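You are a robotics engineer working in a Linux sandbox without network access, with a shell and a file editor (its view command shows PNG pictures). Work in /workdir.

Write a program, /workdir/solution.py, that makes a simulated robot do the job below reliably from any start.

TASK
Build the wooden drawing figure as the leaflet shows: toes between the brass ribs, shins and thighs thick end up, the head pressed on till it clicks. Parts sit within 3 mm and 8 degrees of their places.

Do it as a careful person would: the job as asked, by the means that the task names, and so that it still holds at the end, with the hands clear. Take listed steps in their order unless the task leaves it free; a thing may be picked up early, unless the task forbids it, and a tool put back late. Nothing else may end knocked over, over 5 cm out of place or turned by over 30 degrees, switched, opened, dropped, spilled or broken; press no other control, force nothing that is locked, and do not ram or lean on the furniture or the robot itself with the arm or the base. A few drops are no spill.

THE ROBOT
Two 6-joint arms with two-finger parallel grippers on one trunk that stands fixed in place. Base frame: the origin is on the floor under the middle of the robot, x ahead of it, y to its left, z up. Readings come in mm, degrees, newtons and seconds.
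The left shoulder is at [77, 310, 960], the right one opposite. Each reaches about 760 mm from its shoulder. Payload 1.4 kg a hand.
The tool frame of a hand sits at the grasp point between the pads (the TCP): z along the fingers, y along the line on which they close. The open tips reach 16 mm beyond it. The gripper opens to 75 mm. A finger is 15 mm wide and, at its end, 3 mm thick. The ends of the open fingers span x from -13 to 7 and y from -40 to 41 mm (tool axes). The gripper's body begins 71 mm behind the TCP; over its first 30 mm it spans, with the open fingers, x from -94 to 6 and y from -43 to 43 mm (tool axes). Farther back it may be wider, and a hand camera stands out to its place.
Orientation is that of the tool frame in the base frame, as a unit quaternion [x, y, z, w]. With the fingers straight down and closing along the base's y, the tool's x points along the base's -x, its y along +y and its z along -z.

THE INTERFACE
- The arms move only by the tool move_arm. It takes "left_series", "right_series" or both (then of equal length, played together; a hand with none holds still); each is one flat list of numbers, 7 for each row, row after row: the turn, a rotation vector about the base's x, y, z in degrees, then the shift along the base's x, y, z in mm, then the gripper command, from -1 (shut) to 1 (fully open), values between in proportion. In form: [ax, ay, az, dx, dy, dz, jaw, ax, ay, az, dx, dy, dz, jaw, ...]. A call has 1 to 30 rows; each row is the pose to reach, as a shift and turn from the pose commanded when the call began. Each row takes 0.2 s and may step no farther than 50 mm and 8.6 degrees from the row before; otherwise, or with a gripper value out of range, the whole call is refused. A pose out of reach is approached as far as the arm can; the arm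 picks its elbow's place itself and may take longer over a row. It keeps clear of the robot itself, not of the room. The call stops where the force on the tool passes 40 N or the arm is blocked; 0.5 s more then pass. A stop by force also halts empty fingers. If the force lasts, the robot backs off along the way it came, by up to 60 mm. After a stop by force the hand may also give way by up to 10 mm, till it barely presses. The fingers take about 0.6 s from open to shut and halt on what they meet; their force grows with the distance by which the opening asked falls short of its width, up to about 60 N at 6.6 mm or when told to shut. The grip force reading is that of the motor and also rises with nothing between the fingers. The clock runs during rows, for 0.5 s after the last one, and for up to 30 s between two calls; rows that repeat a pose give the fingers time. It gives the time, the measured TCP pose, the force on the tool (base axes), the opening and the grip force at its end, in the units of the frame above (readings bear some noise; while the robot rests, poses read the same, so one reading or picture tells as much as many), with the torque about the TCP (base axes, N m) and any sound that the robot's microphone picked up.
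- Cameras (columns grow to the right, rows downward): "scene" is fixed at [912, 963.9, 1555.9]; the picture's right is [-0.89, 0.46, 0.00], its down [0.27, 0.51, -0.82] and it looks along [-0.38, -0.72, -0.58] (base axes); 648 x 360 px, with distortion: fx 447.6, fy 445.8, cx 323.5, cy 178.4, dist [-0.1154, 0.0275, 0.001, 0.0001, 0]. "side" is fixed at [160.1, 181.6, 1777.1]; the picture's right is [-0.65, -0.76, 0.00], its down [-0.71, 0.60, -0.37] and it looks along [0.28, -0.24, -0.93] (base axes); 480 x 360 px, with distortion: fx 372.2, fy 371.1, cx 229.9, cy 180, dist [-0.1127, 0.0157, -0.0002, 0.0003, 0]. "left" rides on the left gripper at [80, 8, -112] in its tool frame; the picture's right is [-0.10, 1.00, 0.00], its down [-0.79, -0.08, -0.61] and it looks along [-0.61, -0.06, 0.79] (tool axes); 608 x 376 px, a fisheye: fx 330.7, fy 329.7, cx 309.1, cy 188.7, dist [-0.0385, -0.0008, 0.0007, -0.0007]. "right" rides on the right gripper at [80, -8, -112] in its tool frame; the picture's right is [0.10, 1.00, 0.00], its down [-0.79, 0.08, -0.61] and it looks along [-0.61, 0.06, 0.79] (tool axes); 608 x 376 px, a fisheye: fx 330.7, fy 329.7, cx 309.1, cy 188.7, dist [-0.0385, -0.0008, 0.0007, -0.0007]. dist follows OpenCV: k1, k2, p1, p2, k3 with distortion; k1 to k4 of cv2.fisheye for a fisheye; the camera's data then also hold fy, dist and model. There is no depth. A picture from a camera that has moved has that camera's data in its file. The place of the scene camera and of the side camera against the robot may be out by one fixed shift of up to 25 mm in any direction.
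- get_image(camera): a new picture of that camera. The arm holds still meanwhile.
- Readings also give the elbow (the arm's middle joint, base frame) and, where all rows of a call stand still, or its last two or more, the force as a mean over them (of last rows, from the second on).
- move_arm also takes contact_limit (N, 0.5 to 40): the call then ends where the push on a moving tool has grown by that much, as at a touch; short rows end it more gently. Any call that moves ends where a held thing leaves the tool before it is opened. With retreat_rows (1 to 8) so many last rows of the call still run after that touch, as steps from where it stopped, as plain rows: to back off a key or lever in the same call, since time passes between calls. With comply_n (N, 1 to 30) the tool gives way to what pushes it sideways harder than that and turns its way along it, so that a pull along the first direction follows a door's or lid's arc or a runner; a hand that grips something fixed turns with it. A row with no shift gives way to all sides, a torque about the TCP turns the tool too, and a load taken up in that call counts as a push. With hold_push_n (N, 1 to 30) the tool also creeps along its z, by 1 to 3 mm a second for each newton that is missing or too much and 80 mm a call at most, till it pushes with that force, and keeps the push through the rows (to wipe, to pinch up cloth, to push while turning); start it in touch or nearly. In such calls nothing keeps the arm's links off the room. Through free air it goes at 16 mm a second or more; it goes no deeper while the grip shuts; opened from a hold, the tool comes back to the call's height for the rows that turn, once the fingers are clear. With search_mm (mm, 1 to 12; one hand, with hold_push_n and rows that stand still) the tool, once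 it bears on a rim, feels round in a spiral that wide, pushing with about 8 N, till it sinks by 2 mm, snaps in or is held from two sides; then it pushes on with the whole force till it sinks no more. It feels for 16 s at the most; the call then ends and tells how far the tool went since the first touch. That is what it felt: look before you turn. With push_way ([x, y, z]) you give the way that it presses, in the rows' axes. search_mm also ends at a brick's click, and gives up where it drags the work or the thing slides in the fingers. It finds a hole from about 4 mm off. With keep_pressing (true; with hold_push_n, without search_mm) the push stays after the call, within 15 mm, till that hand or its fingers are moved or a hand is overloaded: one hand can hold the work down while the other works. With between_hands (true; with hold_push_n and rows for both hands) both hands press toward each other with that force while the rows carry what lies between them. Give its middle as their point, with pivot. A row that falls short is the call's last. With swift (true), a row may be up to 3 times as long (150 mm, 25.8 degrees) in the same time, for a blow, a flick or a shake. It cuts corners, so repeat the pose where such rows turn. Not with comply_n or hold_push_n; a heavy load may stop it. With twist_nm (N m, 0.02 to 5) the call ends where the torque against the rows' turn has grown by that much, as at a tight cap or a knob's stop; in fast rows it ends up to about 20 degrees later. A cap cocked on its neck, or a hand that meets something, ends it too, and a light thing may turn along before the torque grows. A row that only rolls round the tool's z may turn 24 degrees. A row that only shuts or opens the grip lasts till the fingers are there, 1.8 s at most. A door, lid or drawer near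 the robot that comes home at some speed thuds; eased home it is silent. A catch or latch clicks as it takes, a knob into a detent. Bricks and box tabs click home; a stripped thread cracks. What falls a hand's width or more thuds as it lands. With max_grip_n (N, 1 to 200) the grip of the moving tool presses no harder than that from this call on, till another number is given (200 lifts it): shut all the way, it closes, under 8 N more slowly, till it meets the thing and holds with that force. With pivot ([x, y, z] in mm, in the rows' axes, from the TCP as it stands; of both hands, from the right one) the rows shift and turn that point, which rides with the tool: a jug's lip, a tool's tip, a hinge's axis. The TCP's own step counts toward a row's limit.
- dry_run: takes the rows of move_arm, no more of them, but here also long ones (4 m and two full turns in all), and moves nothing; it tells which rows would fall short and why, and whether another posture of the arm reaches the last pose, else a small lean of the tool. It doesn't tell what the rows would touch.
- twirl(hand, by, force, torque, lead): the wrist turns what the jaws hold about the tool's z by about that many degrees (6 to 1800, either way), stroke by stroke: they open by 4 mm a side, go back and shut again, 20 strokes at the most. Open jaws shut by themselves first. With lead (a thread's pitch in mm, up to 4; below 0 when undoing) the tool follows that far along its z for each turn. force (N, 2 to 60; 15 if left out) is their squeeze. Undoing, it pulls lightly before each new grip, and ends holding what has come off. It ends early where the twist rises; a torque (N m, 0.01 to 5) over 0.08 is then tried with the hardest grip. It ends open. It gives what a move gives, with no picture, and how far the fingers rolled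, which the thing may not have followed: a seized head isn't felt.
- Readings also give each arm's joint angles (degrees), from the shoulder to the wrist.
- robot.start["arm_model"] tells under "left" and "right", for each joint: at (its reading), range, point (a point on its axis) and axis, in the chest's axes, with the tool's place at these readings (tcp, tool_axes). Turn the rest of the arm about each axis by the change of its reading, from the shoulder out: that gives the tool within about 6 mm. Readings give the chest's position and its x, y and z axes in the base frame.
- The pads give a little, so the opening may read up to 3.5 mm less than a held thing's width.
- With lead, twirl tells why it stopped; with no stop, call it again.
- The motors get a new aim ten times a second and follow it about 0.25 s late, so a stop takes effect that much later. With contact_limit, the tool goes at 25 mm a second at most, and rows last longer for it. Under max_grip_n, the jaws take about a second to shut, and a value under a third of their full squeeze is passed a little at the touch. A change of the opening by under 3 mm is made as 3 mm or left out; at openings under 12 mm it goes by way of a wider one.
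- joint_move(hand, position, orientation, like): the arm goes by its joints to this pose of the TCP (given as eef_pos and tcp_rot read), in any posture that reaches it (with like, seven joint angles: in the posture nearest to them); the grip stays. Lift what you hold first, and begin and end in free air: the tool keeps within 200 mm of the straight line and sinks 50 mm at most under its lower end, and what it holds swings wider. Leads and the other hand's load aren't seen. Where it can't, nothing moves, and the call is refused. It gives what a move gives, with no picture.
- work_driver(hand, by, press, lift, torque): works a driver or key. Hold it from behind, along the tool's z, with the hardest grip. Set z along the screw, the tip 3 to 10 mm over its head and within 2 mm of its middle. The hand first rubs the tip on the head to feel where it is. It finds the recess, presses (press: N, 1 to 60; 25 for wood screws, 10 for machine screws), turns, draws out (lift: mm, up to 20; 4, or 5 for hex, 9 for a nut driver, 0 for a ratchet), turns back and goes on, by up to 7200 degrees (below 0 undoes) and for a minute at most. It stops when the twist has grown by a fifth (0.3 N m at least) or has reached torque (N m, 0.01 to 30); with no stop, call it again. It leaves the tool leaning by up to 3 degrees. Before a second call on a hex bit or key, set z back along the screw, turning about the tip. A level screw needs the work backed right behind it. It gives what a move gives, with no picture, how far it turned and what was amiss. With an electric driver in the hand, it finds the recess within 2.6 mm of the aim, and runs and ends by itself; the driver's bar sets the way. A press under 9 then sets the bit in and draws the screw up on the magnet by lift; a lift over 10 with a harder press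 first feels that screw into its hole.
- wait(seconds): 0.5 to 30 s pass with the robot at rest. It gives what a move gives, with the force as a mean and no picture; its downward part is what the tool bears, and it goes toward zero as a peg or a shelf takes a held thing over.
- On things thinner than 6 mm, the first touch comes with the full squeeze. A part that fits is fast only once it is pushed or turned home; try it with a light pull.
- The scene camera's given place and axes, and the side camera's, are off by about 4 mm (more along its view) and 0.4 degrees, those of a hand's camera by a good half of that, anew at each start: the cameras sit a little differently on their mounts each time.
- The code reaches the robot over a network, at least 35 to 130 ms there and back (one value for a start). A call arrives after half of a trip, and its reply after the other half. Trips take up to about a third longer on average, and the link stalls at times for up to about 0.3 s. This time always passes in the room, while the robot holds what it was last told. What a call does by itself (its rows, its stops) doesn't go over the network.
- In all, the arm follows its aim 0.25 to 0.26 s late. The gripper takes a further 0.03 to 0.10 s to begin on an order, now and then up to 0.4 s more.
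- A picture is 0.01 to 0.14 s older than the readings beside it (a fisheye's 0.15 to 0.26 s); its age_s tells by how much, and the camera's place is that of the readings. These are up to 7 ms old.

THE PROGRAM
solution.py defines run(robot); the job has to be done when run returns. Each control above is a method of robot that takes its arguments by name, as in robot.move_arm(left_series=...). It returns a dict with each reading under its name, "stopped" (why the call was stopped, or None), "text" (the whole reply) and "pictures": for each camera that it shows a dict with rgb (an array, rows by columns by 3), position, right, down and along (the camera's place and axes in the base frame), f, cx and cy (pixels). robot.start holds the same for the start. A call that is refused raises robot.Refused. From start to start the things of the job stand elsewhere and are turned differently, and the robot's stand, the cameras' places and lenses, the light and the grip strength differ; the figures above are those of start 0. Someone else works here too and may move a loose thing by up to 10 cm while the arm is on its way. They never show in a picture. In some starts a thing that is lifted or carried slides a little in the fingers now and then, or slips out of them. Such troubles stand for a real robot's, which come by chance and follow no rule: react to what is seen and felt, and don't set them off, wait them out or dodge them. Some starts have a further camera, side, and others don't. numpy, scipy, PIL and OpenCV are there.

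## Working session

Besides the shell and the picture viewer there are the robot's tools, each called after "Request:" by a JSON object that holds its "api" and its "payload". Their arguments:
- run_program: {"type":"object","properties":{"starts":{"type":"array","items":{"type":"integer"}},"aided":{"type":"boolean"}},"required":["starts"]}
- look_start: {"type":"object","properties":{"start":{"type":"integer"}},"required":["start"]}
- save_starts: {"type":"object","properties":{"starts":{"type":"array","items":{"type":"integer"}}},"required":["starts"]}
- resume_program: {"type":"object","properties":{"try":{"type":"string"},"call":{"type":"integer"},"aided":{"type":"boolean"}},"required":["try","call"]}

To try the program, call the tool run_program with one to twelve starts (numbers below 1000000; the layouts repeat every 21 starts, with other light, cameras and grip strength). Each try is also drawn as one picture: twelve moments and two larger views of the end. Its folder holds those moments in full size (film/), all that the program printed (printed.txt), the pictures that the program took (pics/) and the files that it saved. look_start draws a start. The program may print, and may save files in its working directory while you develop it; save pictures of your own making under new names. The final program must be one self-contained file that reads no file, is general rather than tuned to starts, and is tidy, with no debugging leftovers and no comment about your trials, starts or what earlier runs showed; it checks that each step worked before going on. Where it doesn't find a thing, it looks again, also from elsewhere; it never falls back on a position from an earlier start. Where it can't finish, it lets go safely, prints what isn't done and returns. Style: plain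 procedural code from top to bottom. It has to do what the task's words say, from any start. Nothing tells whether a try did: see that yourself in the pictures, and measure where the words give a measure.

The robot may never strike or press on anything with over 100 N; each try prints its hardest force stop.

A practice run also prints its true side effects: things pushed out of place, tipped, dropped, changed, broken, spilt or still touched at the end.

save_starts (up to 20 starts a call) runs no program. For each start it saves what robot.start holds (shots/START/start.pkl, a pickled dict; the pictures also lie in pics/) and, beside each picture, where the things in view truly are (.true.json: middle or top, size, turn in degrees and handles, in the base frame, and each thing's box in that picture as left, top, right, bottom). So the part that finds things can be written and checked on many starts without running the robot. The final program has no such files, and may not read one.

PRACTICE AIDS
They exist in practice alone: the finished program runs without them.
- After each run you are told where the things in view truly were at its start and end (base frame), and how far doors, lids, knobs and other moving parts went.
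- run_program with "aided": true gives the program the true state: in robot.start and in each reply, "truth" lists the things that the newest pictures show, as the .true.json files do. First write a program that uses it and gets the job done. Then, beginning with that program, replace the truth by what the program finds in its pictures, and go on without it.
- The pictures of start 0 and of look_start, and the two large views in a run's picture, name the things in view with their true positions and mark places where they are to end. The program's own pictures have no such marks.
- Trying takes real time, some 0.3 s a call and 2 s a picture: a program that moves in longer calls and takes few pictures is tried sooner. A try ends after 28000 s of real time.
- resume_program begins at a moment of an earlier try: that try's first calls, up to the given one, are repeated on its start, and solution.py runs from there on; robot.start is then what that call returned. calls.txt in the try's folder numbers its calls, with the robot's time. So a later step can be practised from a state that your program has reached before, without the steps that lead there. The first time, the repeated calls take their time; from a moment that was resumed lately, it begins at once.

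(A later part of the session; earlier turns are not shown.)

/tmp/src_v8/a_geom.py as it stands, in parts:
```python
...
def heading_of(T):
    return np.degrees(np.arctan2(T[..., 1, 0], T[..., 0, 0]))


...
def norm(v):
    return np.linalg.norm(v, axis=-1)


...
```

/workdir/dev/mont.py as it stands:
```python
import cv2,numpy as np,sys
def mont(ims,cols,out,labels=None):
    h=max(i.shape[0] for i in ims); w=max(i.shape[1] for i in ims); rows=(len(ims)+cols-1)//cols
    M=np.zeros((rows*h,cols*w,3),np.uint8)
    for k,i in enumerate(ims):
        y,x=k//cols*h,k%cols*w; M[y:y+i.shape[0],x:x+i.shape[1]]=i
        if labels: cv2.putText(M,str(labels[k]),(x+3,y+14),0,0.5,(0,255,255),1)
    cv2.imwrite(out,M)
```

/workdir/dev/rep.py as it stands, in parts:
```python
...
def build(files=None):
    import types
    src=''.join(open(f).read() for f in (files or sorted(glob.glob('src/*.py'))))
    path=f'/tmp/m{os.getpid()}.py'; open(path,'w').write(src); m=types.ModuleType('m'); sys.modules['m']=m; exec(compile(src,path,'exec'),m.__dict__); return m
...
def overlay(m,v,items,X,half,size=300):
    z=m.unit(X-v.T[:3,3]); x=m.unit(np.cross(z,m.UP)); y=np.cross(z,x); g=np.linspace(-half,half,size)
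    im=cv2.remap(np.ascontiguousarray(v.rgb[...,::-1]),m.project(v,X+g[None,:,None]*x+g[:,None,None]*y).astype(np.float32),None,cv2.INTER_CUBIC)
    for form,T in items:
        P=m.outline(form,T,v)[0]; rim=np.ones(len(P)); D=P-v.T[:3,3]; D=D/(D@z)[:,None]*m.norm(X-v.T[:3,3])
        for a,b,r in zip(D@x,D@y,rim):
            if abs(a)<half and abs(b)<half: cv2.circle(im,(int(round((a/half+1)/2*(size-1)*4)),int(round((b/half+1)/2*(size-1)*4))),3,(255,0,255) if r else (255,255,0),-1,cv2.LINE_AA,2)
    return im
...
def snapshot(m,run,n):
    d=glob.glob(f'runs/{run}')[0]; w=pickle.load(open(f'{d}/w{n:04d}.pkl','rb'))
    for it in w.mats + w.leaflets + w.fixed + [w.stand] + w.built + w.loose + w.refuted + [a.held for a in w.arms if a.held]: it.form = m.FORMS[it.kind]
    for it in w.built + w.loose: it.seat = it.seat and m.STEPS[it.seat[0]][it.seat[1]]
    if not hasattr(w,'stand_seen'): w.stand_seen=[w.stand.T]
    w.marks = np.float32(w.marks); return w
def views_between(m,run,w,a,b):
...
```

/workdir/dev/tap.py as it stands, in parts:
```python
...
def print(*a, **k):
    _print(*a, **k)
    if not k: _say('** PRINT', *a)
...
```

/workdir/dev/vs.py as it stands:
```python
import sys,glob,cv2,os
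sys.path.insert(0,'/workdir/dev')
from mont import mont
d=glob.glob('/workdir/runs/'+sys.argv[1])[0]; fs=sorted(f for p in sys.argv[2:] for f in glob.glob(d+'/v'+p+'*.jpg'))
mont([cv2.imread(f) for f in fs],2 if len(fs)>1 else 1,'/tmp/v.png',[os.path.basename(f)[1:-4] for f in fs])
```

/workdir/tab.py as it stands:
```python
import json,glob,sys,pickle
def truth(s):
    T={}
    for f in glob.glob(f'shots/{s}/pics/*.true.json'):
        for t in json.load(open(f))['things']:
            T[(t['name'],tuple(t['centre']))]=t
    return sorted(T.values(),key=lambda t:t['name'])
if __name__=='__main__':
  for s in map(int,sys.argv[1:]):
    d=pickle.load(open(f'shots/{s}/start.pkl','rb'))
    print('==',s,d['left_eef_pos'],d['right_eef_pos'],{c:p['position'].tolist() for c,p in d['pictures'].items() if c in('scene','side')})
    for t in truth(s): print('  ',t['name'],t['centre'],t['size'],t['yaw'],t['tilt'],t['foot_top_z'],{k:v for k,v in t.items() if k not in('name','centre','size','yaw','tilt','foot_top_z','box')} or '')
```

View /workdir/runs/040_start17/film.png

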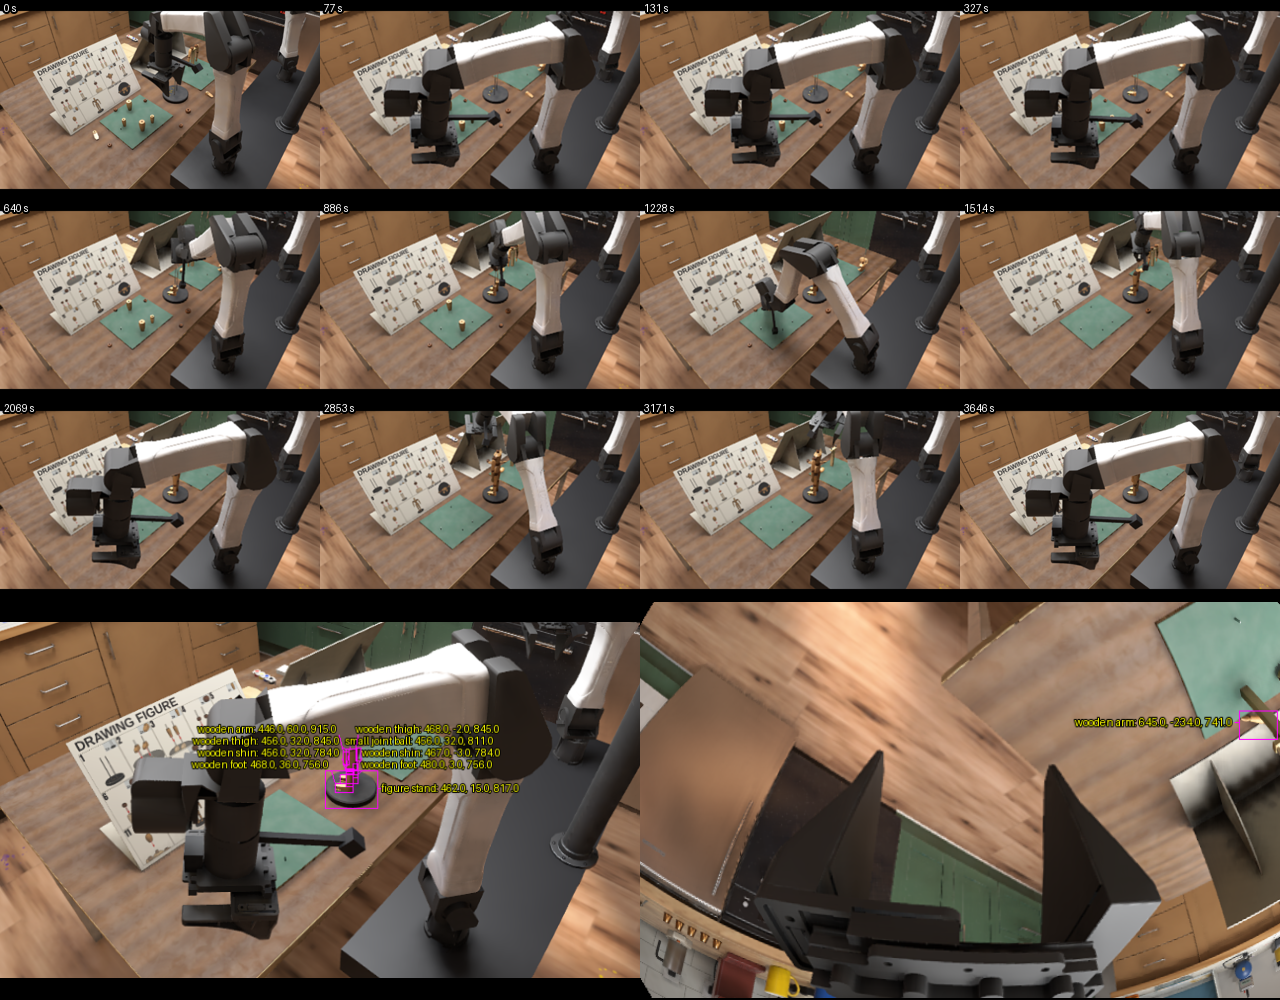

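```bash
cd /workdir && sed -n 512,581p runs/040_start17/trace.txt | cut -c1-260; ls runs/040_start17 | grep -E "^v(09[6-9]|1)"
```

```text
 959 == advance arm 1
 967   examine arm conf 0.60 [ 549.3 -280.1  852.8] tilt 4.0 hd -95.6 [58, 61]
 967  take arm right pitch 70>67 w 12.9 stop 0 cost 4.9 seat [483.7 -60.8 922.6]
 971   reach_for arm conf 0.46 [ 549.2 -280.1  852.8] tilt 4.0 hd -94.2 [46]
 972    glide to z 830.6 miss [-1.8  0.3 -3.1]
 973    glide to z 826.6 miss [ 2.3 -0.6  2.4]
 974    glide to z 822.6 miss [0.6 0.6 1.1]
 975    glide to z 817.6 miss [0.1 0.4 0.5]
 977    glide to z 829.5 miss [-0.1 -0.9 -0.3]
 978    glide to z 839.2 miss [ 1.9 -0.6  1.3]
 979    glide to z 850.5 miss [ 0.7 -0.1  0.8]
 980    glide to z 857.6 miss [-0.4  0.2  1.4]
 980   width 12.2
 980  thread arm right pitch 67 stop 0
 981    !! stopped in row 10 (right hand): the held thing left the tool; the commanded pose is now the measured one heard: thud / stopped in row 10 (right hand): the held thing left the tool; the commanded pose is now the measured one
 981 ** PRINT Setback: the right arm was stopped
 981 == recover
1071   find_stand stand conf 0.34 [462.6  10.2 723.9] tilt 1.1 hd 101.6 [40, 44, 19, 21, 38, 34, 47, 20, 20, 52, 50, 0, 50, 39]
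1071   find_stand stand conf 0.47 [463.2   8.7 726.8] tilt 0.2 hd 108.0 [44, 52, 41, 48, 48, 50, 47, 40, 46, 54, 50, 0, 50, 41]
1071   STOCK 27 [463.2   8.7 726.8] 108 [('head', 555, -170, 26)]
1071 == advance arm 1
1071 ** PRINT Setback: no arm is to be seen
1071 == recover
1155   find_stand stand conf 0.48 [462.5   8.5 725.3] tilt 0.1 hd 106.6 [47, 46, 35, 57, 54, 41, 37, 59, 55, 49, 0, 44, 46]
1155   find_stand stand conf 0.48 [463.2   8.7 726.8] tilt 0.2 hd 108.0 [44, 49, 40, 52, 52, 44, 44, 55, 54, 46, 0, 43, 41]
1155   STOCK 26 [463.2   8.7 726.8] 108 [('arm', 615, -247, 1), ('head', 555, -170, 26)]
1155 == advance arm 1
1163   examine arm conf 0.23 [ 590.3 -248.9  734.8] tilt 91.4 hd -54.6 [35, 8]
1163 ** PRINT Setback: the arm isn't where it was
1163 == recover
1248   find_stand stand conf 0.45 [462.4   8.1 726.4] tilt 0.5 hd 105.0 [47, 34, 44, 52, 55, 35, 39, 43, 58, 44, 0, 44, 42]
1248   find_stand stand conf 0.48 [463.2   8.7 726.8] tilt 0.2 hd 108.0 [48, 41, 50, 49, 52, 45, 47, 49, 55, 44, 0, 43, 41]
1248   STOCK 26 [463.2   8.7 726.8] 108 [('arm', 624, -253, 2), ('head', 555, -170, 23)]
1248 == advance arm 1
1255   examine arm conf 0.30 [ 616.9 -281.7  737.7] tilt 87.6 hd 132.2 [25, 36]
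1255 ** PRINT Setback: the arm isn't where it was
1255 == recover
1340   find_stand stand conf 0.48 [462.    7.9 726.9] tilt 0.3 hd 106.3 [44, 52, 44, 50, 52, 8, 49, 50, 51, 42, 0, 45, 42]
1340   find_stand stand conf 0.46 [463.2   8.7 726.8] tilt 0.2 hd 108.0 [43, 50, 38, 49, 51, 8, 45, 48, 49, 42, 0, 43, 42]
1340   STOCK 26 [463.2   8.7 726.8] 108 [('head', 556, -170, 21)]
1340 == advance arm 1
1340 ** PRINT Setback: no arm is to be seen
1340 == recover
1427   find_stand stand conf 0.49 [462.3   7.9 726.6] tilt 0.3 hd 106.5 [43, 43, 52, 44, 51, 53, 44, 46, 55, 53, 44, 0, 43, 44]
1427   find_stand stand conf 0.47 [463.2   8.7 726.8] tilt 0.2 hd 108.0 [43, 41, 50, 42, 49, 51, 44, 42, 52, 51, 43, 0, 41, 44]
1427   STOCK 27 [463.2   8.7 726.8] 108 [('head', 556, -170, 25)]
1427 == advance arm 1
1427 ** PRINT Setback: no arm is to be seen
1427 == recover
1511   find_stand stand conf 0.49 [462.3   8.  725.8] tilt 0.2 hd 106.4 [50, 36, 46, 54, 54, 47, 46, 50, 54, 0, 0, 45, 44]
1511   find_stand stand conf 0.48 [463.2   8.7 726.8] tilt 0.2 hd 108.0 [49, 44, 46, 49, 51, 49, 52, 49, 52, 0, 0, 44, 42]
1511   STOCK 26 [463.2   8.7 726.8] 108 [('head', 555, -170, 23)]
1511 == advance arm 1
1511 ** PRINT Setback: no arm is to be seen
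1511 == recover
1595   find_stand stand conf 0.48 [462.2   7.9 726.6] tilt 0.3 hd 106.3 [45, 48, 40, 51, 55, 41, 50, 49, 51, 46, 0, 43, 45]
1595   find_stand stand conf 0.46 [463.2   8.7 726.8] tilt 0.2 hd 108.0 [43, 47, 39, 48, 53, 42, 47, 48, 50, 45, 0, 42, 43]
1595   STOCK 26 [463.2   8.7 726.8] 108 [('head', 555, -170, 22)]
1595 == advance arm 1
1595 ** PRINT Setback: no arm is to be seen
1595 == recover
1679   find_stand stand conf 0.48 [462.1   8.4 725.7] tilt 0.3 hd 106.4 [45, 53, 37, 52, 62, 38, 40, 45, 56, 44, 0, 44, 44]
1679   find_stand stand conf 0.46 [463.2   8.7 726.8] tilt 0.2 hd 108.0 [42, 50, 39, 49, 58, 39, 37, 43, 54, 43, 0, 41, 42]
1679   STOCK 26 [463.2   8.7 726.8] 108 [('arm', 617, -247, 0), ('head', 555, -170, 23)]
1679 == advance arm 1
1686   examine arm conf 0.29 [ 612.1 -278.8  732.1] tilt 92.9 hd 127.2 [37, 18]
1686 ** PRINT Setback: the arm isn't where it was
1687 ** PRINT Not done: arm, head not in place.
1687 mem 647
1687 real 2225 cpu 459 {'photograph': 14, 'search': 184, 'fit': 23, 'agreement': 4, 'take_stock': 310, 'first_look': 59, 'route': 50, 'look': 54, 'plan_move': 23, 'glide': 2, 'take': 7, 'fit_hold': 14, 'sight_in': 41, 'thread': 48, 'advance': 104, 'find_seated
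v0967_examine_arm.jpg
v0971_reach_for_arm.jpg
v1071_find_stand_stand.jpg
v1155_find_stand_stand.jpg
v1163_examine_arm.jpg
v1248_find_stand_stand.jpg
v1255_examine_arm.jpg
v1340_find_stand_stand.jpg
v1427_find_stand_stand.jpg
v1511_find_stand_stand.jpg
v1595_find_stand_stand.jpg
v1679_find_stand_stand.jpg
v1686_examine_arm.jpg
```

```bash
cd /workdir && cat src/f_find.py src/d_parts.py
```

```text
# ---------------------------------------------------------------- finding everything on the table

def table_grid(step):
    return np.dstack(np.meshgrid(np.arange(170, 1000, step), np.arange(-850, 851, step), indexing="ij")).astype(float)


def mosaic(views, step, height, picture):
    """A map of the table: the mean over the views of picture(view, the cells' pixels), near views counting more."""
    grid, total, weights = table_grid(step), 0, 0.1
    points = np.dstack([grid, np.broadcast_to(height, grid.shape[:2])])
    for view in views:
        local = np.float32(carry(inv(view.T), points))
        pixels = through_lens(view, local)
        weight = (cv2.erode(sample(view.free, pixels), np.ones((3, 3))) * (300 / norm(local)) ** 2)[..., None]
        total, weights = total + weight * np.atleast_3d(picture(view, pixels)), weights + weight
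    return np.float32(total / weights)


def flat_edges(views, step, height):
    return mosaic(views, step, height, lambda view, pixels: edge_field(sample(view.tones, pixels)))


def peaks(heights, apart, count):
    """Row and column of a map's highest peaks."""
    found = np.argwhere(heights == ndimage.maximum_filter(heights, apart))
    return found[np.argsort(-heights[tuple(found.T)])[:count]]


def footprints(kind, edges, height, yaws):
    """Poses on the table in which a big thing's lowest edges best fit the table's map of edges (4 mm a cell)."""
    form, scores = FORMS[kind], []
    low = (form.points[:, 2] == 0) & (np.abs(form.points[:, :2] / form.corners[:, :2].max(0)) > 0.7).any(1)
    reach = int(form.radius / 4) + 3
    for T in spin("z", yaws):
        kernel, along = np.zeros((2 * reach + 1,) * 2, complex), carry(T, form.along[low]) @ (1, 1j, 0)
        np.add.at(kernel, tuple(np.round(carry(T, form.points[low])[:, :2].T / 4).astype(int) + reach), np.conj(along) ** 2 / np.abs(along))
        scores.append(blurred(cv2.filter2D(edges[..., 0], -1, kernel.real) + cv2.filter2D(edges[..., 1], -1, kernel.imag), 1))
    best = tuple(peaks(np.max(scores, 0), 7, 100).T)
    return pose(np.c_[table_grid(4)[best], np.full(len(best[0]), height)]) @ spin("z", yaws[np.argmax(scores, 0)[best]])


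def find_pair(kind, poses, views):
    """The two things of a kind, from poses near which they may stand."""
    views, found = without(views, []), []
    for _ in range(2):
        item = thing(kind, search(kind, poses, views, 5, (0.4, 0.4, 1.5), keep=2))
        fit([[item]], views, doubt=(10, 10, 10, 1.5, 1.5, 5), drift=3, spreads=(5, 3, 2, 1.5, 1))
        poses = poses[norm(poses[:, :2, 3] - item.T[:2, 3]) > 1.3 * item.form.radius]
        found.append(item)
    return found


def level(arms, views):
    """Finds the mats and moves each shoulder so that its camera sees them level and in the same places. Gives the mats."""
    height = max(np.arange(660, 830, 5), key=lambda z: (flat_edges(views, 10, z) ** 2).sum())
    mats = find_pair("mat", footprints("mat", flat_edges(views, 4, height), height - 8, np.arange(0, 180, 3))[:15], views)
    around = pose(lattice(np.arange(-40, 41, 8), np.arange(-32, 33, 8), np.arange(-16, 17, 8)))
    for first in (True, False):
        mats = [thing("mat", pose((*mat.T[:2, 3], mats[0].T[2, 3])) @ spin("z", heading_of(mat.T))) for mat in mats]
        for arm in arms:
            own = [view for view in views if view.arm is arm]
            seen = [thing("mat", search("mat", around @ mat.T, without(own, []), 3, (0.4, 0.4, 1)) if first else mat.T) for mat in mats]
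            fit([[mat] for mat in seen] if first else [seen], own, doubt=(10, 10, 10, 1, 1, 1), spreads=(4, 3, 2, 1.5, 1, 1))
            here, there = [np.vstack([carry(mat.T, mat.form.corners) for mat in pair]) for pair in (seen, mats)]
            turn = Rotation.align_vectors(there - there.mean(0), here - here.mean(0))[0].as_rotvec(degrees=True)
            change = turned_about(here.mean(0), turn, there.mean(0) - here.mean(0))
            arm.base = change @ arm.base
            for view in own:
                view.T, view.hand = change @ view.T, change @ view.hand
        fit([[mat] for mat in mats], views, doubt=(10, 10, 0.1, 0.01, 0.01, 1), spreads=(6, 4, 3, 2, 1.5, 1, 1))
    return mats


def find_leaflets(world, views):
    poses = footprints("leaflet", flat_edges(views, 4, world.table), world.table, np.arange(-45, 46, 3))
    poses = poses[poses[:, 0, 3] > min(mat.T[0, 3] for mat in world.mats) + 100]
    return find_pair("leaflet", np.vstack([poses, poses @ spin("z", 180)]), views)


def find_stand(world, views):
    """Finds the stand; what is on it goes along. It counts as moved only where it clearly fits better."""
    views, poses = without(views, []), footprints("stand", flat_edges(views, 4, world.table + 12), world.table, np.zeros(1))[:6]
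    poses = (poses[:, None] @ spin("z", np.arange(0, 180, 6))).reshape(-1, 4, 4)
    stand, group = thing("stand", search("stand", poses, views, 3, (0.3, 0.3, 4))), [world.stand] + [item for item in world.built + world.loose if item.seat]
    fit([[stand]], views, doubt=(5, 5, 5, 0.5, 0.5, 5), drift=0.7)
    turns = heading_of(world.stand.T) - heading_of(stand.T) + np.arange(-60, 61, 3) if world.built else np.array([0, 180])
    changes = stand.T @ spin("z", turns) @ inv(world.stand.T)
    scores = evidence("ribs", changes @ world.stand.T, views, 0.8) + sum(evidence(item.kind, changes @ item.T, views, 0.8) for item in group[1:])
    moved = [thing(item.kind, changes[scores.argmax()] @ item.T) for item in group]
    fit([moved], views, doubt=(3, 3, 3, 0.5, 0.5, 3), drift=0.7)
    if agreement(moved, views, []) > 1.15 * agreement(group, views, []):
        for item, found in zip(group, moved):
            item.T = found.T
        world.stand_seen = [world.stand.T]


def surface(world, places):
    """The height of the table, the mat or the stand's plate under each place."""
    points = np.insert(places[..., :2], 2, world.table + 4, -1)
    on_mat = np.any([distance_to(mat.form, carry(inv(mat.T), points)) < 0 for mat in world.mats], 0)
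    return world.table + np.where(norm((points - world.stand.T[:3, 3])[..., :2]) < 63, 17.5, 9 * on_mat)


def standing_out(world, views):
    """A map, 2 mm a cell, of where something small differs from its surroundings."""
    def contrast(view, pixels):
        return sample(np.clip(norm(view.tones - tones(cv2.medianBlur(view.rgb, 51))) / 0.25 - 0.2, 0, 1), pixels)

    grid = table_grid(2)
    marks, out = mosaic(views, 2, surface(world, grid) + 6, contrast)[..., 0], norm(grid - world.stand.T[:2, 3])
    for leaflet in world.leaflets:
        marks[distance_to(leaflet.form, (grid - leaflet.T[:2, 3]) @ leaflet.T[:2, :3] * (1, 1, 0) + UP) < 3] = 0
    return marks * ((out > 68) | (out < 58) & (world.setbacks > 0))


def disc(cells):
    return cv2.getStructuringElement(cv2.MORPH_ELLIPSE, (cells, cells))


def blobs(world, size):
    marks = cv2.morphologyEx(world.marks, cv2.MORPH_OPEN, disc(7))
    spots = table_grid(2)[tuple(peaks(blurred(marks, size / 2) - 0.6 * blurred(marks, 1.5 * size) - (marks < 0.2), 7, 300).T)]
    spots = spots[spots[:, 0] < max(leaflet.T[0, 3] for leaflet in world.leaflets)][:50]
    return np.c_[spots, surface(world, spots)]


def best_views(views, point, count):
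    """The views that show a point largest."""
    ranked = sorted(views, key=lambda view: norm(view.T[:3, 3] - point))
    return [view for view in ranked if sample(view.free, project(view, point + 10 * np.eye(3))).all()][:count]


def on_floor(form, turns):
    """Poses of a shape, turned in these ways, with its lowest point at the height 0 and its middle above the origin."""
    return pose(np.c_[-carry(turns, form.middle)[:, :2], -carry(turns, form.corners)[..., 2].min(1)]) @ turns


@cache
def lying(kind):
    yaws = np.arange(0, 360, 6 if kind == "arm" else 18)
    return on_floor(FORMS[kind], np.vstack([spin("z", yaws if any(tilt) or kind not in ROUND else [0]) @ pose(turn=tilt) for tilt in RESTS[kind]]))


def overlap(a, b):
    """How deep two things seem to be in each other."""
    return -min(distance_to(p.form, carry(inv(p.T) @ q.T, np.vstack([q.form.cloud, q.form.middle]))).min() for p, q in ((a, b), (b, a)))


def lowest(item):
    return carry(item.T, item.form.corners)[:, 2].min()


def resting(world, kind, place, steps):
    """Poses in which a part may rest at these steps from a place, grouped by how it is turned."""
    levels = np.unique(surface(world, place[:2] + lattice((-12, 12), (-12, 12))))
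    places = lattice(place[0] + steps, place[1] + steps, levels)
    return pose(places) @ lying(kind)[:, None]


def find_parts(world, views, kinds, known):
    """Tries each kind of part at each blob and where such a part was before, and keeps the best fits that don't overlap."""
    views, candidates, found = without(views, world.mats + known), [], []
    for kind in sorted(set(kinds)):
        size, reach, step = (10, 15, 5) if kind in ("arm", "foot") else (10, 18, 6) if kind in BASES else (5, 6, 3)
        steps = np.arange(-reach, reach + 1, step)
        before = [item for item in world.loose if item.kind == kind] + (world.fixed if kind in RACKS else [])
        spots = [(item.T[:3, 3], item.T @ spin("z", [[0], [180]])) for item in before] + [(spot, resting(world, kind, spot, steps)) for spot in blobs(world, size)]
        spots = [(poses, near, 3 + sum(view.f[0] / norm(view.T[:3, 3] - spot) for view in near)) for spot, poses in spots if len(near := best_views(views, spot, 8)) > 3]
        rough = [evidence(kind, poses.reshape(-1, 4, 4), near[:5], 2).max() / scale for poses, near, scale in spots]
        for k in np.argsort(rough)[::-1][:10 + 5 * (kinds.count(kind) + min(world.setbacks, 3))]:
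            poses, near, scale = spots[k]
            item = thing(kind, search(kind, poses, near, 2, 2 if kind in RACKS else 9, keep=6))
            if world.table - 5 < lowest(item) < max(surface(world, middle(item)), world.table + 9) + 5:
                doubts = sum(other.kind == kind and norm(middle(other) - middle(item)) < 12 for other in world.refuted)
                candidates.append((evidence(kind, item.T[None], near, 0.8)[0] / scale * 0.5 ** doubts, item))
    for score, item in sorted(candidates, key=lambda entry: -entry[0]):
        item.score = score
        if score > 0 and all(overlap(item, other) < 2.5 for other in found + known):
            found.append(item)
    return found


def take_stock(world, views):
    """Finds the stand, the rack and the parts that are still on the table."""
    find_stand(world, views[len(views) // 2:])
    world.marks, stuck = standing_out(world, views), [item for item in world.loose if item.seat]
    placed, known = [item.kind for item in world.built + stuck + in_hands(world)], world.leaflets + [world.stand] + world.built + stuck
    kinds = [kind for kind in set(KIT) for _ in range(KIT.count(kind) - placed.count(kind))]
    found = find_parts(world, views, [kind for kind in kinds if kind != "arm"] + list(RACKS[:kinds.count("arm") + 1]), known)
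    racks = [item for item in found if item.kind in RACKS][:1]
    world.fixed = [thing("holder", rack.T) for rack in racks] or world.fixed
    arms = [thing("arm", rack.T @ T) for rack in racks for T in ON_RACK[:RACKS.index(rack.kind)]]
    found = arms + found + find_parts(world, views, ["arm"] * (kinds.count("arm") - len(arms)), known + world.fixed + arms)
    world.loose = stuck + [item for kind in sorted(set(kinds)) for item in [item for item in found if item.kind == kind][:kinds.count(kind)]]


# ---------------------------------------------------------------- the kit's shapes; origins at the bottom of the bore, z along it

def bores(*heights, radius=2.8, xs=(0,)):
    return [(x, z, radius) for z in heights for x in xs]


def limb(*rings):
    """A round piece whose rings (z, x of the middle, radii) need not share an axis."""
    return np.vstack([lathe((z, *radii), at=(x, 0, 0), sides=12) for z, x, *radii in rings])


FORMS = {
    "foot": shape([lathe((0, 9), (11.8, 8.5), (15.5, 7.1)),
                   np.vstack([box((-8, 8), [-4], (0, 12.8)), box((-8.8, 8.8), [-27], (0, 8.8)), box((-4.9, 4.9), [-36.3], (0, 5.3))])], bores(0, 15.5)),
    "shin": shape([lathe((0, 5.8), (15, 7.5), (30.6, 8.7), (41, 8.0))], bores(0, 41)),
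    "ball": shape([bead(9, 12.8)], bores(0, 12.8), step=1.5),
    "thigh": shape([lathe((0, 7.8), (20, 11.1), (39, 13.2), (54, 11.7))], bores(0, 54)),
    "pelvis": shape([lathe((0, 28.5, 13), (6.7, 31.3, 14.8), (17.7, 29.2, 13.2), (27.6, 21.3, 9.1), sides=24), pin(0, 2.4, 27, 102)], bores(0, xs=(-18, 18))),
    "waist": shape([bead(13, 16)], bores(0, 16, radius=3.8)),
    "chest": shape([lathe((0, 17.2, 10.6), (16.8, 25.8, 14.8), (29, 28, 16.2), (40.7, 26.8, 15.4), (48.2, 15.3, 8.6), sides=24), lathe((48, 6.1), (58, 6.1)),
                    box((-45.2, 45.2), (-6.4, 6.4), (25.1, 29.7)), pin(-41, 2.4, 29, 46.8), pin(41, 2.4, 29, 46.8)], bores(0, 58, radius=3.6)),
    "arm": shape([bead(10.8, 14.7), limb((10.5, 14.8, 4.9), (4.6, 14.9, 8.4), (-8.5, 17.6, 8.1), (-45, 25.2, 5.8)), bead(6, 10, at=(25.4, 0, -55)),
                  limb((-54, 25.4, 5.5), (-60, 25.5, 6.6), (-82.3, 26.5, 3.8)), limb((-82, 26.5, 3), (-95, 26.6, 3.2, 7), (-103, 26.3, 1.2, 3.1))], bores(14.7, radius=3.6)),
    "head": shape([lathe((0, 7.2), (5, 10.4), (12, 12.5), (20, 13.4), (27, 12.2), (32, 10.2), (36, 4))], bores(0, radius=3.8)),
    "stand": shape([lathe((0, 64.8), (14.7, 64.8), (17.5, 62.3), sides=48)] + [lathe((17, 1.6), (172, 1.6), (175, 0.4), at=(x, 0, 0), sides=6) for x in (-18, 18)]
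                   + [box((x - 1, x + 1), (-29, -16), (17, 20)) for x in (-28.8, -6.6, 6.6, 28.8)], step=3),
    "holder": shape([box((-7.7, 7.7), (-7.7, 7.7), (0, 109)), box((-24, 24), (-7.2, 7.2), (108.4, 117))], step=3),
    "mat": shape([box((-125, 125), (-110, 110), (0, 9))], step=6),
    "leaflet": shape([box((-92, 92), (-210, 210), (0, 3)), np.vstack([box((-92, -89), (-210, 210), [0]), box((47, 50), (-210, 210), [262])])]
                     + [np.vstack([box((-89, 81), (y - 1.5, y + 1.5), [2]), box([14], (y - 1.5, y + 1.5), [197])]) for y in (-125, 125)], step=8),
}
HANG = spin("y", 4)  # how an arm leans on a pin
ON_RACK = [spin("z", yaw) @ pose((20, 0, 117)) @ HANG for yaw in (0, 180)]
RACKS = ("holder", "half rack", "rack")  # with no, one and two arms on it
FORMS |= {RACKS[n]: shape(FORMS["holder"].pieces + [carry(T, piece) for T in ON_RACK[:n] for piece in FORMS["arm"].pieces], step=3) for n in (1, 2)}
FORMS["ribs"] = shape(FORMS["stand"].pieces[3:])
ROUND = ("shin", "ball", "thigh", "waist", "head")
UPRIGHT, OVER = (0, 0, 0), (180, 0, 0)
RESTS = {"foot": [UPRIGHT, (0, 90, 0), (0, -90, 0), (30, 0, 0), (-30, 0, 0)], "shin": [UPRIGHT, (86, 0, 0), OVER], "ball": [UPRIGHT, (90, 0, 0)],
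         "thigh": [UPRIGHT, (83, 0, 0), OVER], "pelvis": [UPRIGHT, (97, 0, 0)], "waist": [UPRIGHT, (45, 0, 0), (90, 0, 0)], "chest": [UPRIGHT, (88, 0, 0)],
         "arm": [(90, 0, 0), (-90, 0, 0)], "head": [UPRIGHT, (86, 0, 0)], **{kind: [UPRIGHT] for kind in RACKS}}


def seats(kind, base, height, top, *places):
    """A step of the leaflet: the part, what it goes on, its poses there, and how far the rod or pin stands above them."""
    return [SimpleNamespace(kind=kind, base=base, T=raised(T, height), lift=top - height) for T in places or [np.eye(4)]]


RODS, SHOULDERS = pose([(-18, 0, 0), (18, 0, 0)]), spin("z", [0, 180]) @ pose((41, 0, 0))
STEPS = [seats("foot", "stand", 17.5, 175, *RODS), seats("shin", "stand", 33, 175, *RODS), seats("ball", "stand", 74, 175, *RODS),
         seats("thigh", "stand", 86.8, 175, *RODS), seats("ball", "stand", 140.8, 175, *RODS), seats("pelvis", "stand", 153.6, 175),
         seats("waist", "pelvis", 27.6, 102), seats("chest", "pelvis", 43.6, 102), seats("arm", "chest", 29.7, 46.8, *SHOULDERS),
         seats("head", "chest", 58, 58)]
HOVER, RISE, SLACK = 14, 40, 12  # mm: above a rod's tip, above a hold, and between the open fingers and a part
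KIT = [seat.kind for step in STEPS for seat in step]
BASES = ("pelvis", "chest")


def thing(kind, T):
    return SimpleNamespace(kind=kind, form=FORMS[kind], T=T, margin=0.3, views=None, seat=None, lay=None, rise=RISE, moves=0, checked=False, nudges=0, askew=False)


def middle(item):
    return carry(item.T, item.form.middle)


def on_pin(item):
    return item.seat is not None or item.kind == "arm" and item.T[2, 2] > 0.9


def levelled(T, point):
    """The pose, turned about a point till its z is up."""
    return turned_about(point, unit(np.cross(T[:3, 2], UP)) * angle(T[:3, 2], UP)) @ T


def straightened(item, hand):
    """The hand's pose once the part in it stands straight on its pin."""
    return levelled(item.T, carry(item.T, 7 * UP)) @ inv(item.T) @ hand


def base_of(world, seat):
    return next(item for item in [world.stand] + world.built if item.kind == seat.base)


def facing(world):
    return heading_of(np.mean(world.stand_seen, 0))


def twist(world, item):
    """By how many degrees a part is turned against the stand; half turns don't count."""
    return (heading_of(item.T) - facing(world) + 90) % 180 - 90


def seat_pose(world, seat, squared=False):
    """The pose of a part in its seat: facing as the stand does, straight below the tip of what it goes on. squared: once that faces so, too."""
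    base = base_of(world, seat)
    tip = carry(base.T @ spin("z", -twist(world, base) * squared) @ seat.T, seat.lift * UP)
    return pose(tip - seat.lift * UP, (facing(world) + heading_of(seat.T)) * UP)


def settled(world, seat, squared=False):
    return seat_pose(world, seat, squared) @ (HANG if seat.kind == "arm" else np.eye(4))


def open_seats(world):
    """The empty seats of the first step that isn't done."""
    empty = [[seat for seat in step if all(item.seat is not seat for item in world.built)] for step in STEPS]
    return next(filter(None, empty), [])


def in_hands(world):
    return [arm.held for arm in world.arms if arm.held]


def without_item(items, item):
    return [other for other in items if other is not item]
```

```bash
cd /workdir && python3 dev/vs.py 040_start17 v1163 v1255 v1686 && ls runs/040_start17/pics | tail -5; cat dev/rep.py
```

```text
import sys,pickle,os,glob,json,time,importlib
import numpy as np, cv2
os.chdir('/workdir'); sys.path[:0]=['/workdir','/workdir/dev']
np.set_printoptions(precision=2,suppress=True,linewidth=200)
from mont import mont
from tab import truth
def build(files=None):
    import types
    src=''.join(open(f).read() for f in (files or sorted(glob.glob('src/*.py'))))
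    path=f'/tmp/m{os.getpid()}.py'; open(path,'w').write(src); m=types.ModuleType('m'); sys.modules['m']=m; exec(compile(src,path,'exec'),m.__dict__); return m
class Done(BaseException): pass
class Replay:
    class Refused(Exception): pass
    def __init__(s,run):
        s.dir=glob.glob(f'runs/{run}')[0]; s.log=pickle.load(open(s.dir+'/log.pkl','rb')); s.start=s.log[0][2]; s.i=0
        s.pics=sorted([f for f in glob.glob(s.dir+'/pics/*.png') if not os.path.basename(f).startswith('000')],key=lambda f:int(os.path.basename(f).split('_')[0])); s.np=0
    def __getattr__(s,name):
        if name.startswith('__'): raise AttributeError
        def call(**k):
            s.i+=1
            if s.i>=len(s.log) or s.log[s.i][0]!=name: raise Done(f'{s.i} {name}')
            r=s.log[s.i][2]
            if isinstance(r,str): raise s.Refused(r)
            if name=='get_image':
                c=k['camera']; f=s.pics[s.np]; s.np+=1
                if c not in f: raise Done(f'{s.i} camera')
                r={**r,'pictures':{c:{**r['pictures'][c],'rgb':np.ascontiguousarray(cv2.imread(f)[...,::-1])}}}
            return r
        return call
def overlay(m,v,items,X,half,size=300):
    z=m.unit(X-v.T[:3,3]); x=m.unit(np.cross(z,m.UP)); y=np.cross(z,x); g=np.linspace(-half,half,size)
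    im=cv2.remap(np.ascontiguousarray(v.rgb[...,::-1]),m.project(v,X+g[None,:,None]*x+g[:,None,None]*y).astype(np.float32),None,cv2.INTER_CUBIC)
    for form,T in items:
        P=m.outline(form,T,v)[0]; rim=np.ones(len(P)); D=P-v.T[:3,3]; D=D/(D@z)[:,None]*m.norm(X-v.T[:3,3])
        for a,b,r in zip(D@x,D@y,rim):
            if abs(a)<half and abs(b)<half: cv2.circle(im,(int(round((a/half+1)/2*(size-1)*4)),int(round((b/half+1)/2*(size-1)*4))),3,(255,0,255) if r else (255,255,0),-1,cv2.LINE_AA,2)
    return im
def top(m,v,z=730,res=1.,box=(200,900,-650,720)):
    X,Y=np.meshgrid(np.arange(box[1],box[0],-res),np.arange(box[3],box[2],-res),indexing='ij'); uv=m.project(v,np.dstack([X,Y,np.full_like(X,z)])).astype(np.float32)
    return cv2.remap(np.ascontiguousarray(v.rgb[...,::-1]),uv,None,cv2.INTER_LINEAR),cv2.remap(m.open_pixels(v),uv,None,cv2.INTER_NEAREST)
def load(m,s):
    arms,views,P=pickle.load(open(f'dev/cal{s}.pkl','rb'))
    for v in views: v.tones=m.tones(v.rgb); v.edges=m.edge_field(v.tones); v.free=m.open_pixels(v); v.fields={}; v.known=[]; v.other_hand=[]; v.arm.view=v
    return arms,views,P
KIND={'figure stand':'stand','large waist ball':'waist','small joint ball':'ball','wooden arm':'arm','wooden chest':'chest','wooden foot':'foot','wooden pelvis':'pelvis','wooden shin':'shin','wooden thigh':'thigh'}
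def true_things(m,s):
    out=[]
    for t in truth(s):
        k=KIND[t['name']]; f=m.FORMS[k]; T=m.pose(t['centre'])@m.spin('z',t['yaw'])@m.pose(-(f.corners.min(0)+f.corners.max(0))/2); it=m.thing(k,T); it.tilt=t['tilt']; it.c=np.array(t['centre']); it.yaw=t['yaw']; out.append(it)
    return out

def draw(m,v,items,k=1):
    im=cv2.resize(np.ascontiguousarray(v.rgb[...,::-1]),None,fx=k,fy=k,interpolation=cv2.INTER_CUBIC)
    for it in items:
        for p in m.outline_of([it],v,[])[1]: cv2.circle(im,tuple(int(round(c*4)) for c in (p+.5)*k-.5),2,(255,0,255),-1,cv2.LINE_AA,2)
    return np.ascontiguousarray(im[::-1,::-1])
def box_middle(m,it): return m.carry(it.T,(it.form.corners.min(0)+it.form.corners.max(0))/2)
def loaddet(m,s):
    arms,views,w,C=pickle.load(open(f'dev/det{s}.pkl','rb'))
    for v in views: v.tones=m.tones(v.rgb); v.edges=m.edge_field(v.tones); v.fields={}; v.known=[]; v.other_hand=[]; v.arm.view=v
    for it in C+w.mats+w.leaflets+[w.stand]: it.form=m.FORMS[it.kind]; it.margin=0.3
    TT=[x for x in true_things(m,s)]
    A=[(x.c[:2],box_middle(m,it)[:2]) for it in C for x in TT if x.kind==it.kind and x.kind in('thigh','shin','chest','pelvis','waist') and it.score>15 and m.norm((box_middle(m,it)-x.c)[:2])<40]
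    M=cv2.estimateAffinePartial2D(*map(np.array,zip(*A)))[0]
    for x in TT:
        c=np.r_[M@np.r_[x.c[:2],1],x.c[2]-730+w.table]; x.T=m.turned_about(x.c,(0,0,np.degrees(np.arctan2(M[1,0],M[0,0]))),c-x.c)@x.T; x.c0=x.c; x.c=c
    return arms,views,w,C,TT
def offline_world(m,s):
    arms,views,w,C,TT=loaddet(m,s); w.arms=arms; w.stand_seen=[w.stand.T]; w.built=[]; w.loose=[]; w.fixed=[]; w.vacated=[]; w.marks=pickle.load(open(f"dev/marks{s}.pkl","rb"))
    for k in sorted(set(m.KIT)-{'arm'}): w.loose+=[c for c in C if c.kind==k][:m.KIT.count(k)]
    rack=[c for c in C if c.kind=='rack'][0]; w.fixed=[m.thing('holder',rack.T)]; w.loose+=[m.thing('arm',rack.T@T) for T in m.ON_RACK]
    for it in w.loose:
        x=min(TT,key=lambda x:m.norm(x.c-box_middle(m,it)))
        if x.kind==it.kind and x.tilt in(0,180): it.T=x.T; it.T[2,3]=m.surface(w,it.T[:2,3]) if it.kind!='foot' else it.T[2,3]
        elif it.kind!='arm':
            P=m.carry(it.T,it.form.corners); it.T=m.raised(it.T,(m.surface(w,P)-P[:,2]).max())
    for a in arms: a.read=m.for_side(a,m.HOME); a.held=None
    return w,views

def snapshot(m,run,n):
    d=glob.glob(f'runs/{run}')[0]; w=pickle.load(open(f'{d}/w{n:04d}.pkl','rb'))
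    for it in w.mats + w.leaflets + w.fixed + [w.stand] + w.built + w.loose + w.refuted + [a.held for a in w.arms if a.held]: it.form = m.FORMS[it.kind]
    for it in w.built + w.loose: it.seat = it.seat and m.STEPS[it.seat[0]][it.seat[1]]
    if not hasattr(w,'stand_seen'): w.stand_seen=[w.stand.T]
    w.marks = np.float32(w.marks); return w
def views_between(m,run,w,a,b):
    R=Replay(run); out=[]; k=0
    for i,(name,kw,r) in enumerate(R.log):
        if name=='get_image':
            if a<=i<=b:
                arm=w.arms[kw['camera']=='right']; arm.robot=R; keep=(arm.read,arm.width); R.i,R.np=i-2,k; out.append(m.photograph(arm)); out[-1].call=i; arm.read,arm.width=keep
            k+=1
    return outTraceback (most recent call last):
  File "/workdir/dev/vs.py", line 5, in <module>
    mont([cv2.imread(f) for f in fs],2 if len(fs)>1 else 1,'/tmp/v.png',[os.path.basename(f)[1:-4] for f in fs])
    ~~~~^^^^^^^^^^^^^^^^^^^^^^^^^^^^^^^^^^^^^^^^^^^^^^^^^^^^^^^^^^^^^^^^^^^^^^^^^^^^^^^^^^^^^^^^^^^^^^^^^^^^^^^^
  File "/workdir/dev/mont.py", line 3, in mont
    h=max(i.shape[0] for i in ims); w=max(i.shape[1] for i in ims); rows=(len(ims)+cols-1)//cols
ValueError: max() iterable argument is empty
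```

View /tmp/v.png

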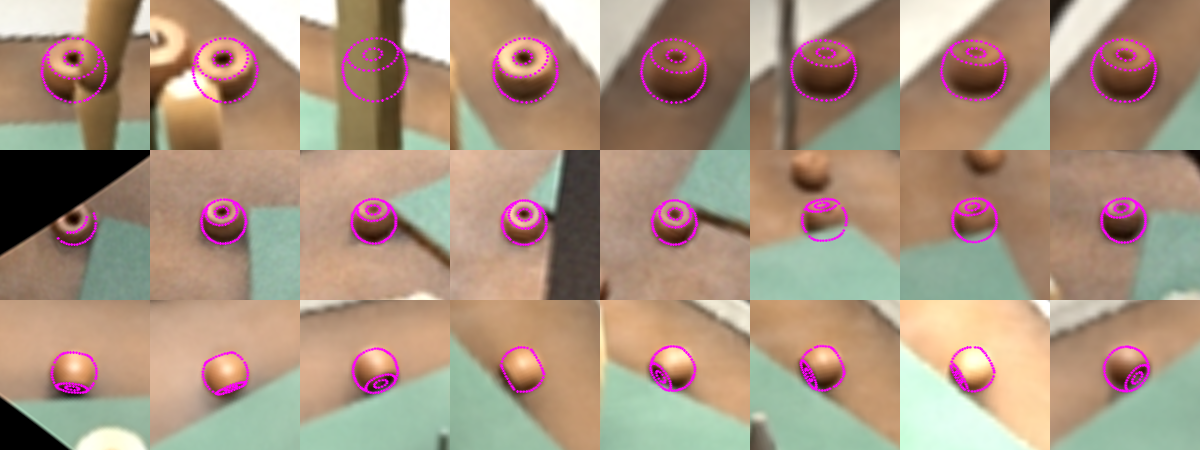

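```bash
cd /workdir && cat dev/vs.py; python3 - <<'E'
import sys; sys.path[:0]=['dev']
from rep import *
m=build(sorted(glob.glob('/tmp/src_v8/*.py')))
w=snapshot(m,'040_start17',1154)
V=views_between(m,'040_start17',w,1155,1260)
X=np.array([645,-238,738.])
V=sorted(V,key=lambda v:m.norm(v.T[:3,3]-X))[:8]
its=w.leaflets+w.fixed+w.mats
mont([overlay(m,v,[(i.form,i.T) for i in its],X,80,320) for v in V],4,'/tmp/v.png',[str(v.call) for v in V])
print([ (i.kind,i.T[:3,3],m.heading_of(i.T)) for i in its], w.table)
E
```

```text
import sys,glob,cv2,os
sys.path.insert(0,'/workdir/dev')
from mont import mont
d=glob.glob('/workdir/runs/'+sys.argv[1])[0]; fs=sorted(f for p in sys.argv[2:] for f in glob.glob(d+'/v'+p+'*.jpg'))
mont([cv2.imread(f) for f in fs],2 if len(fs)>1 else 1,'/tmp/v.png',[os.path.basename(f)[1:-4] for f in fs])
[('leaflet', array([ 736.13, -228.38,  730.73]), np.float64(179.97521436088294)), ('leaflet', array([719.55, 290.72, 729.97]), np.float64(-0.9908065202377975)), ('holder', array([ 548.46, -261.08,  732.99]), np.float64(88.03793844713074)), ('mat', array([493.09, 256.37, 723.37]), np.float64(88.00327132255214)), ('mat', array([ 487.55, -230.12,  723.44]), np.float64(88.17596692959438))] 723.3704611883143
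```

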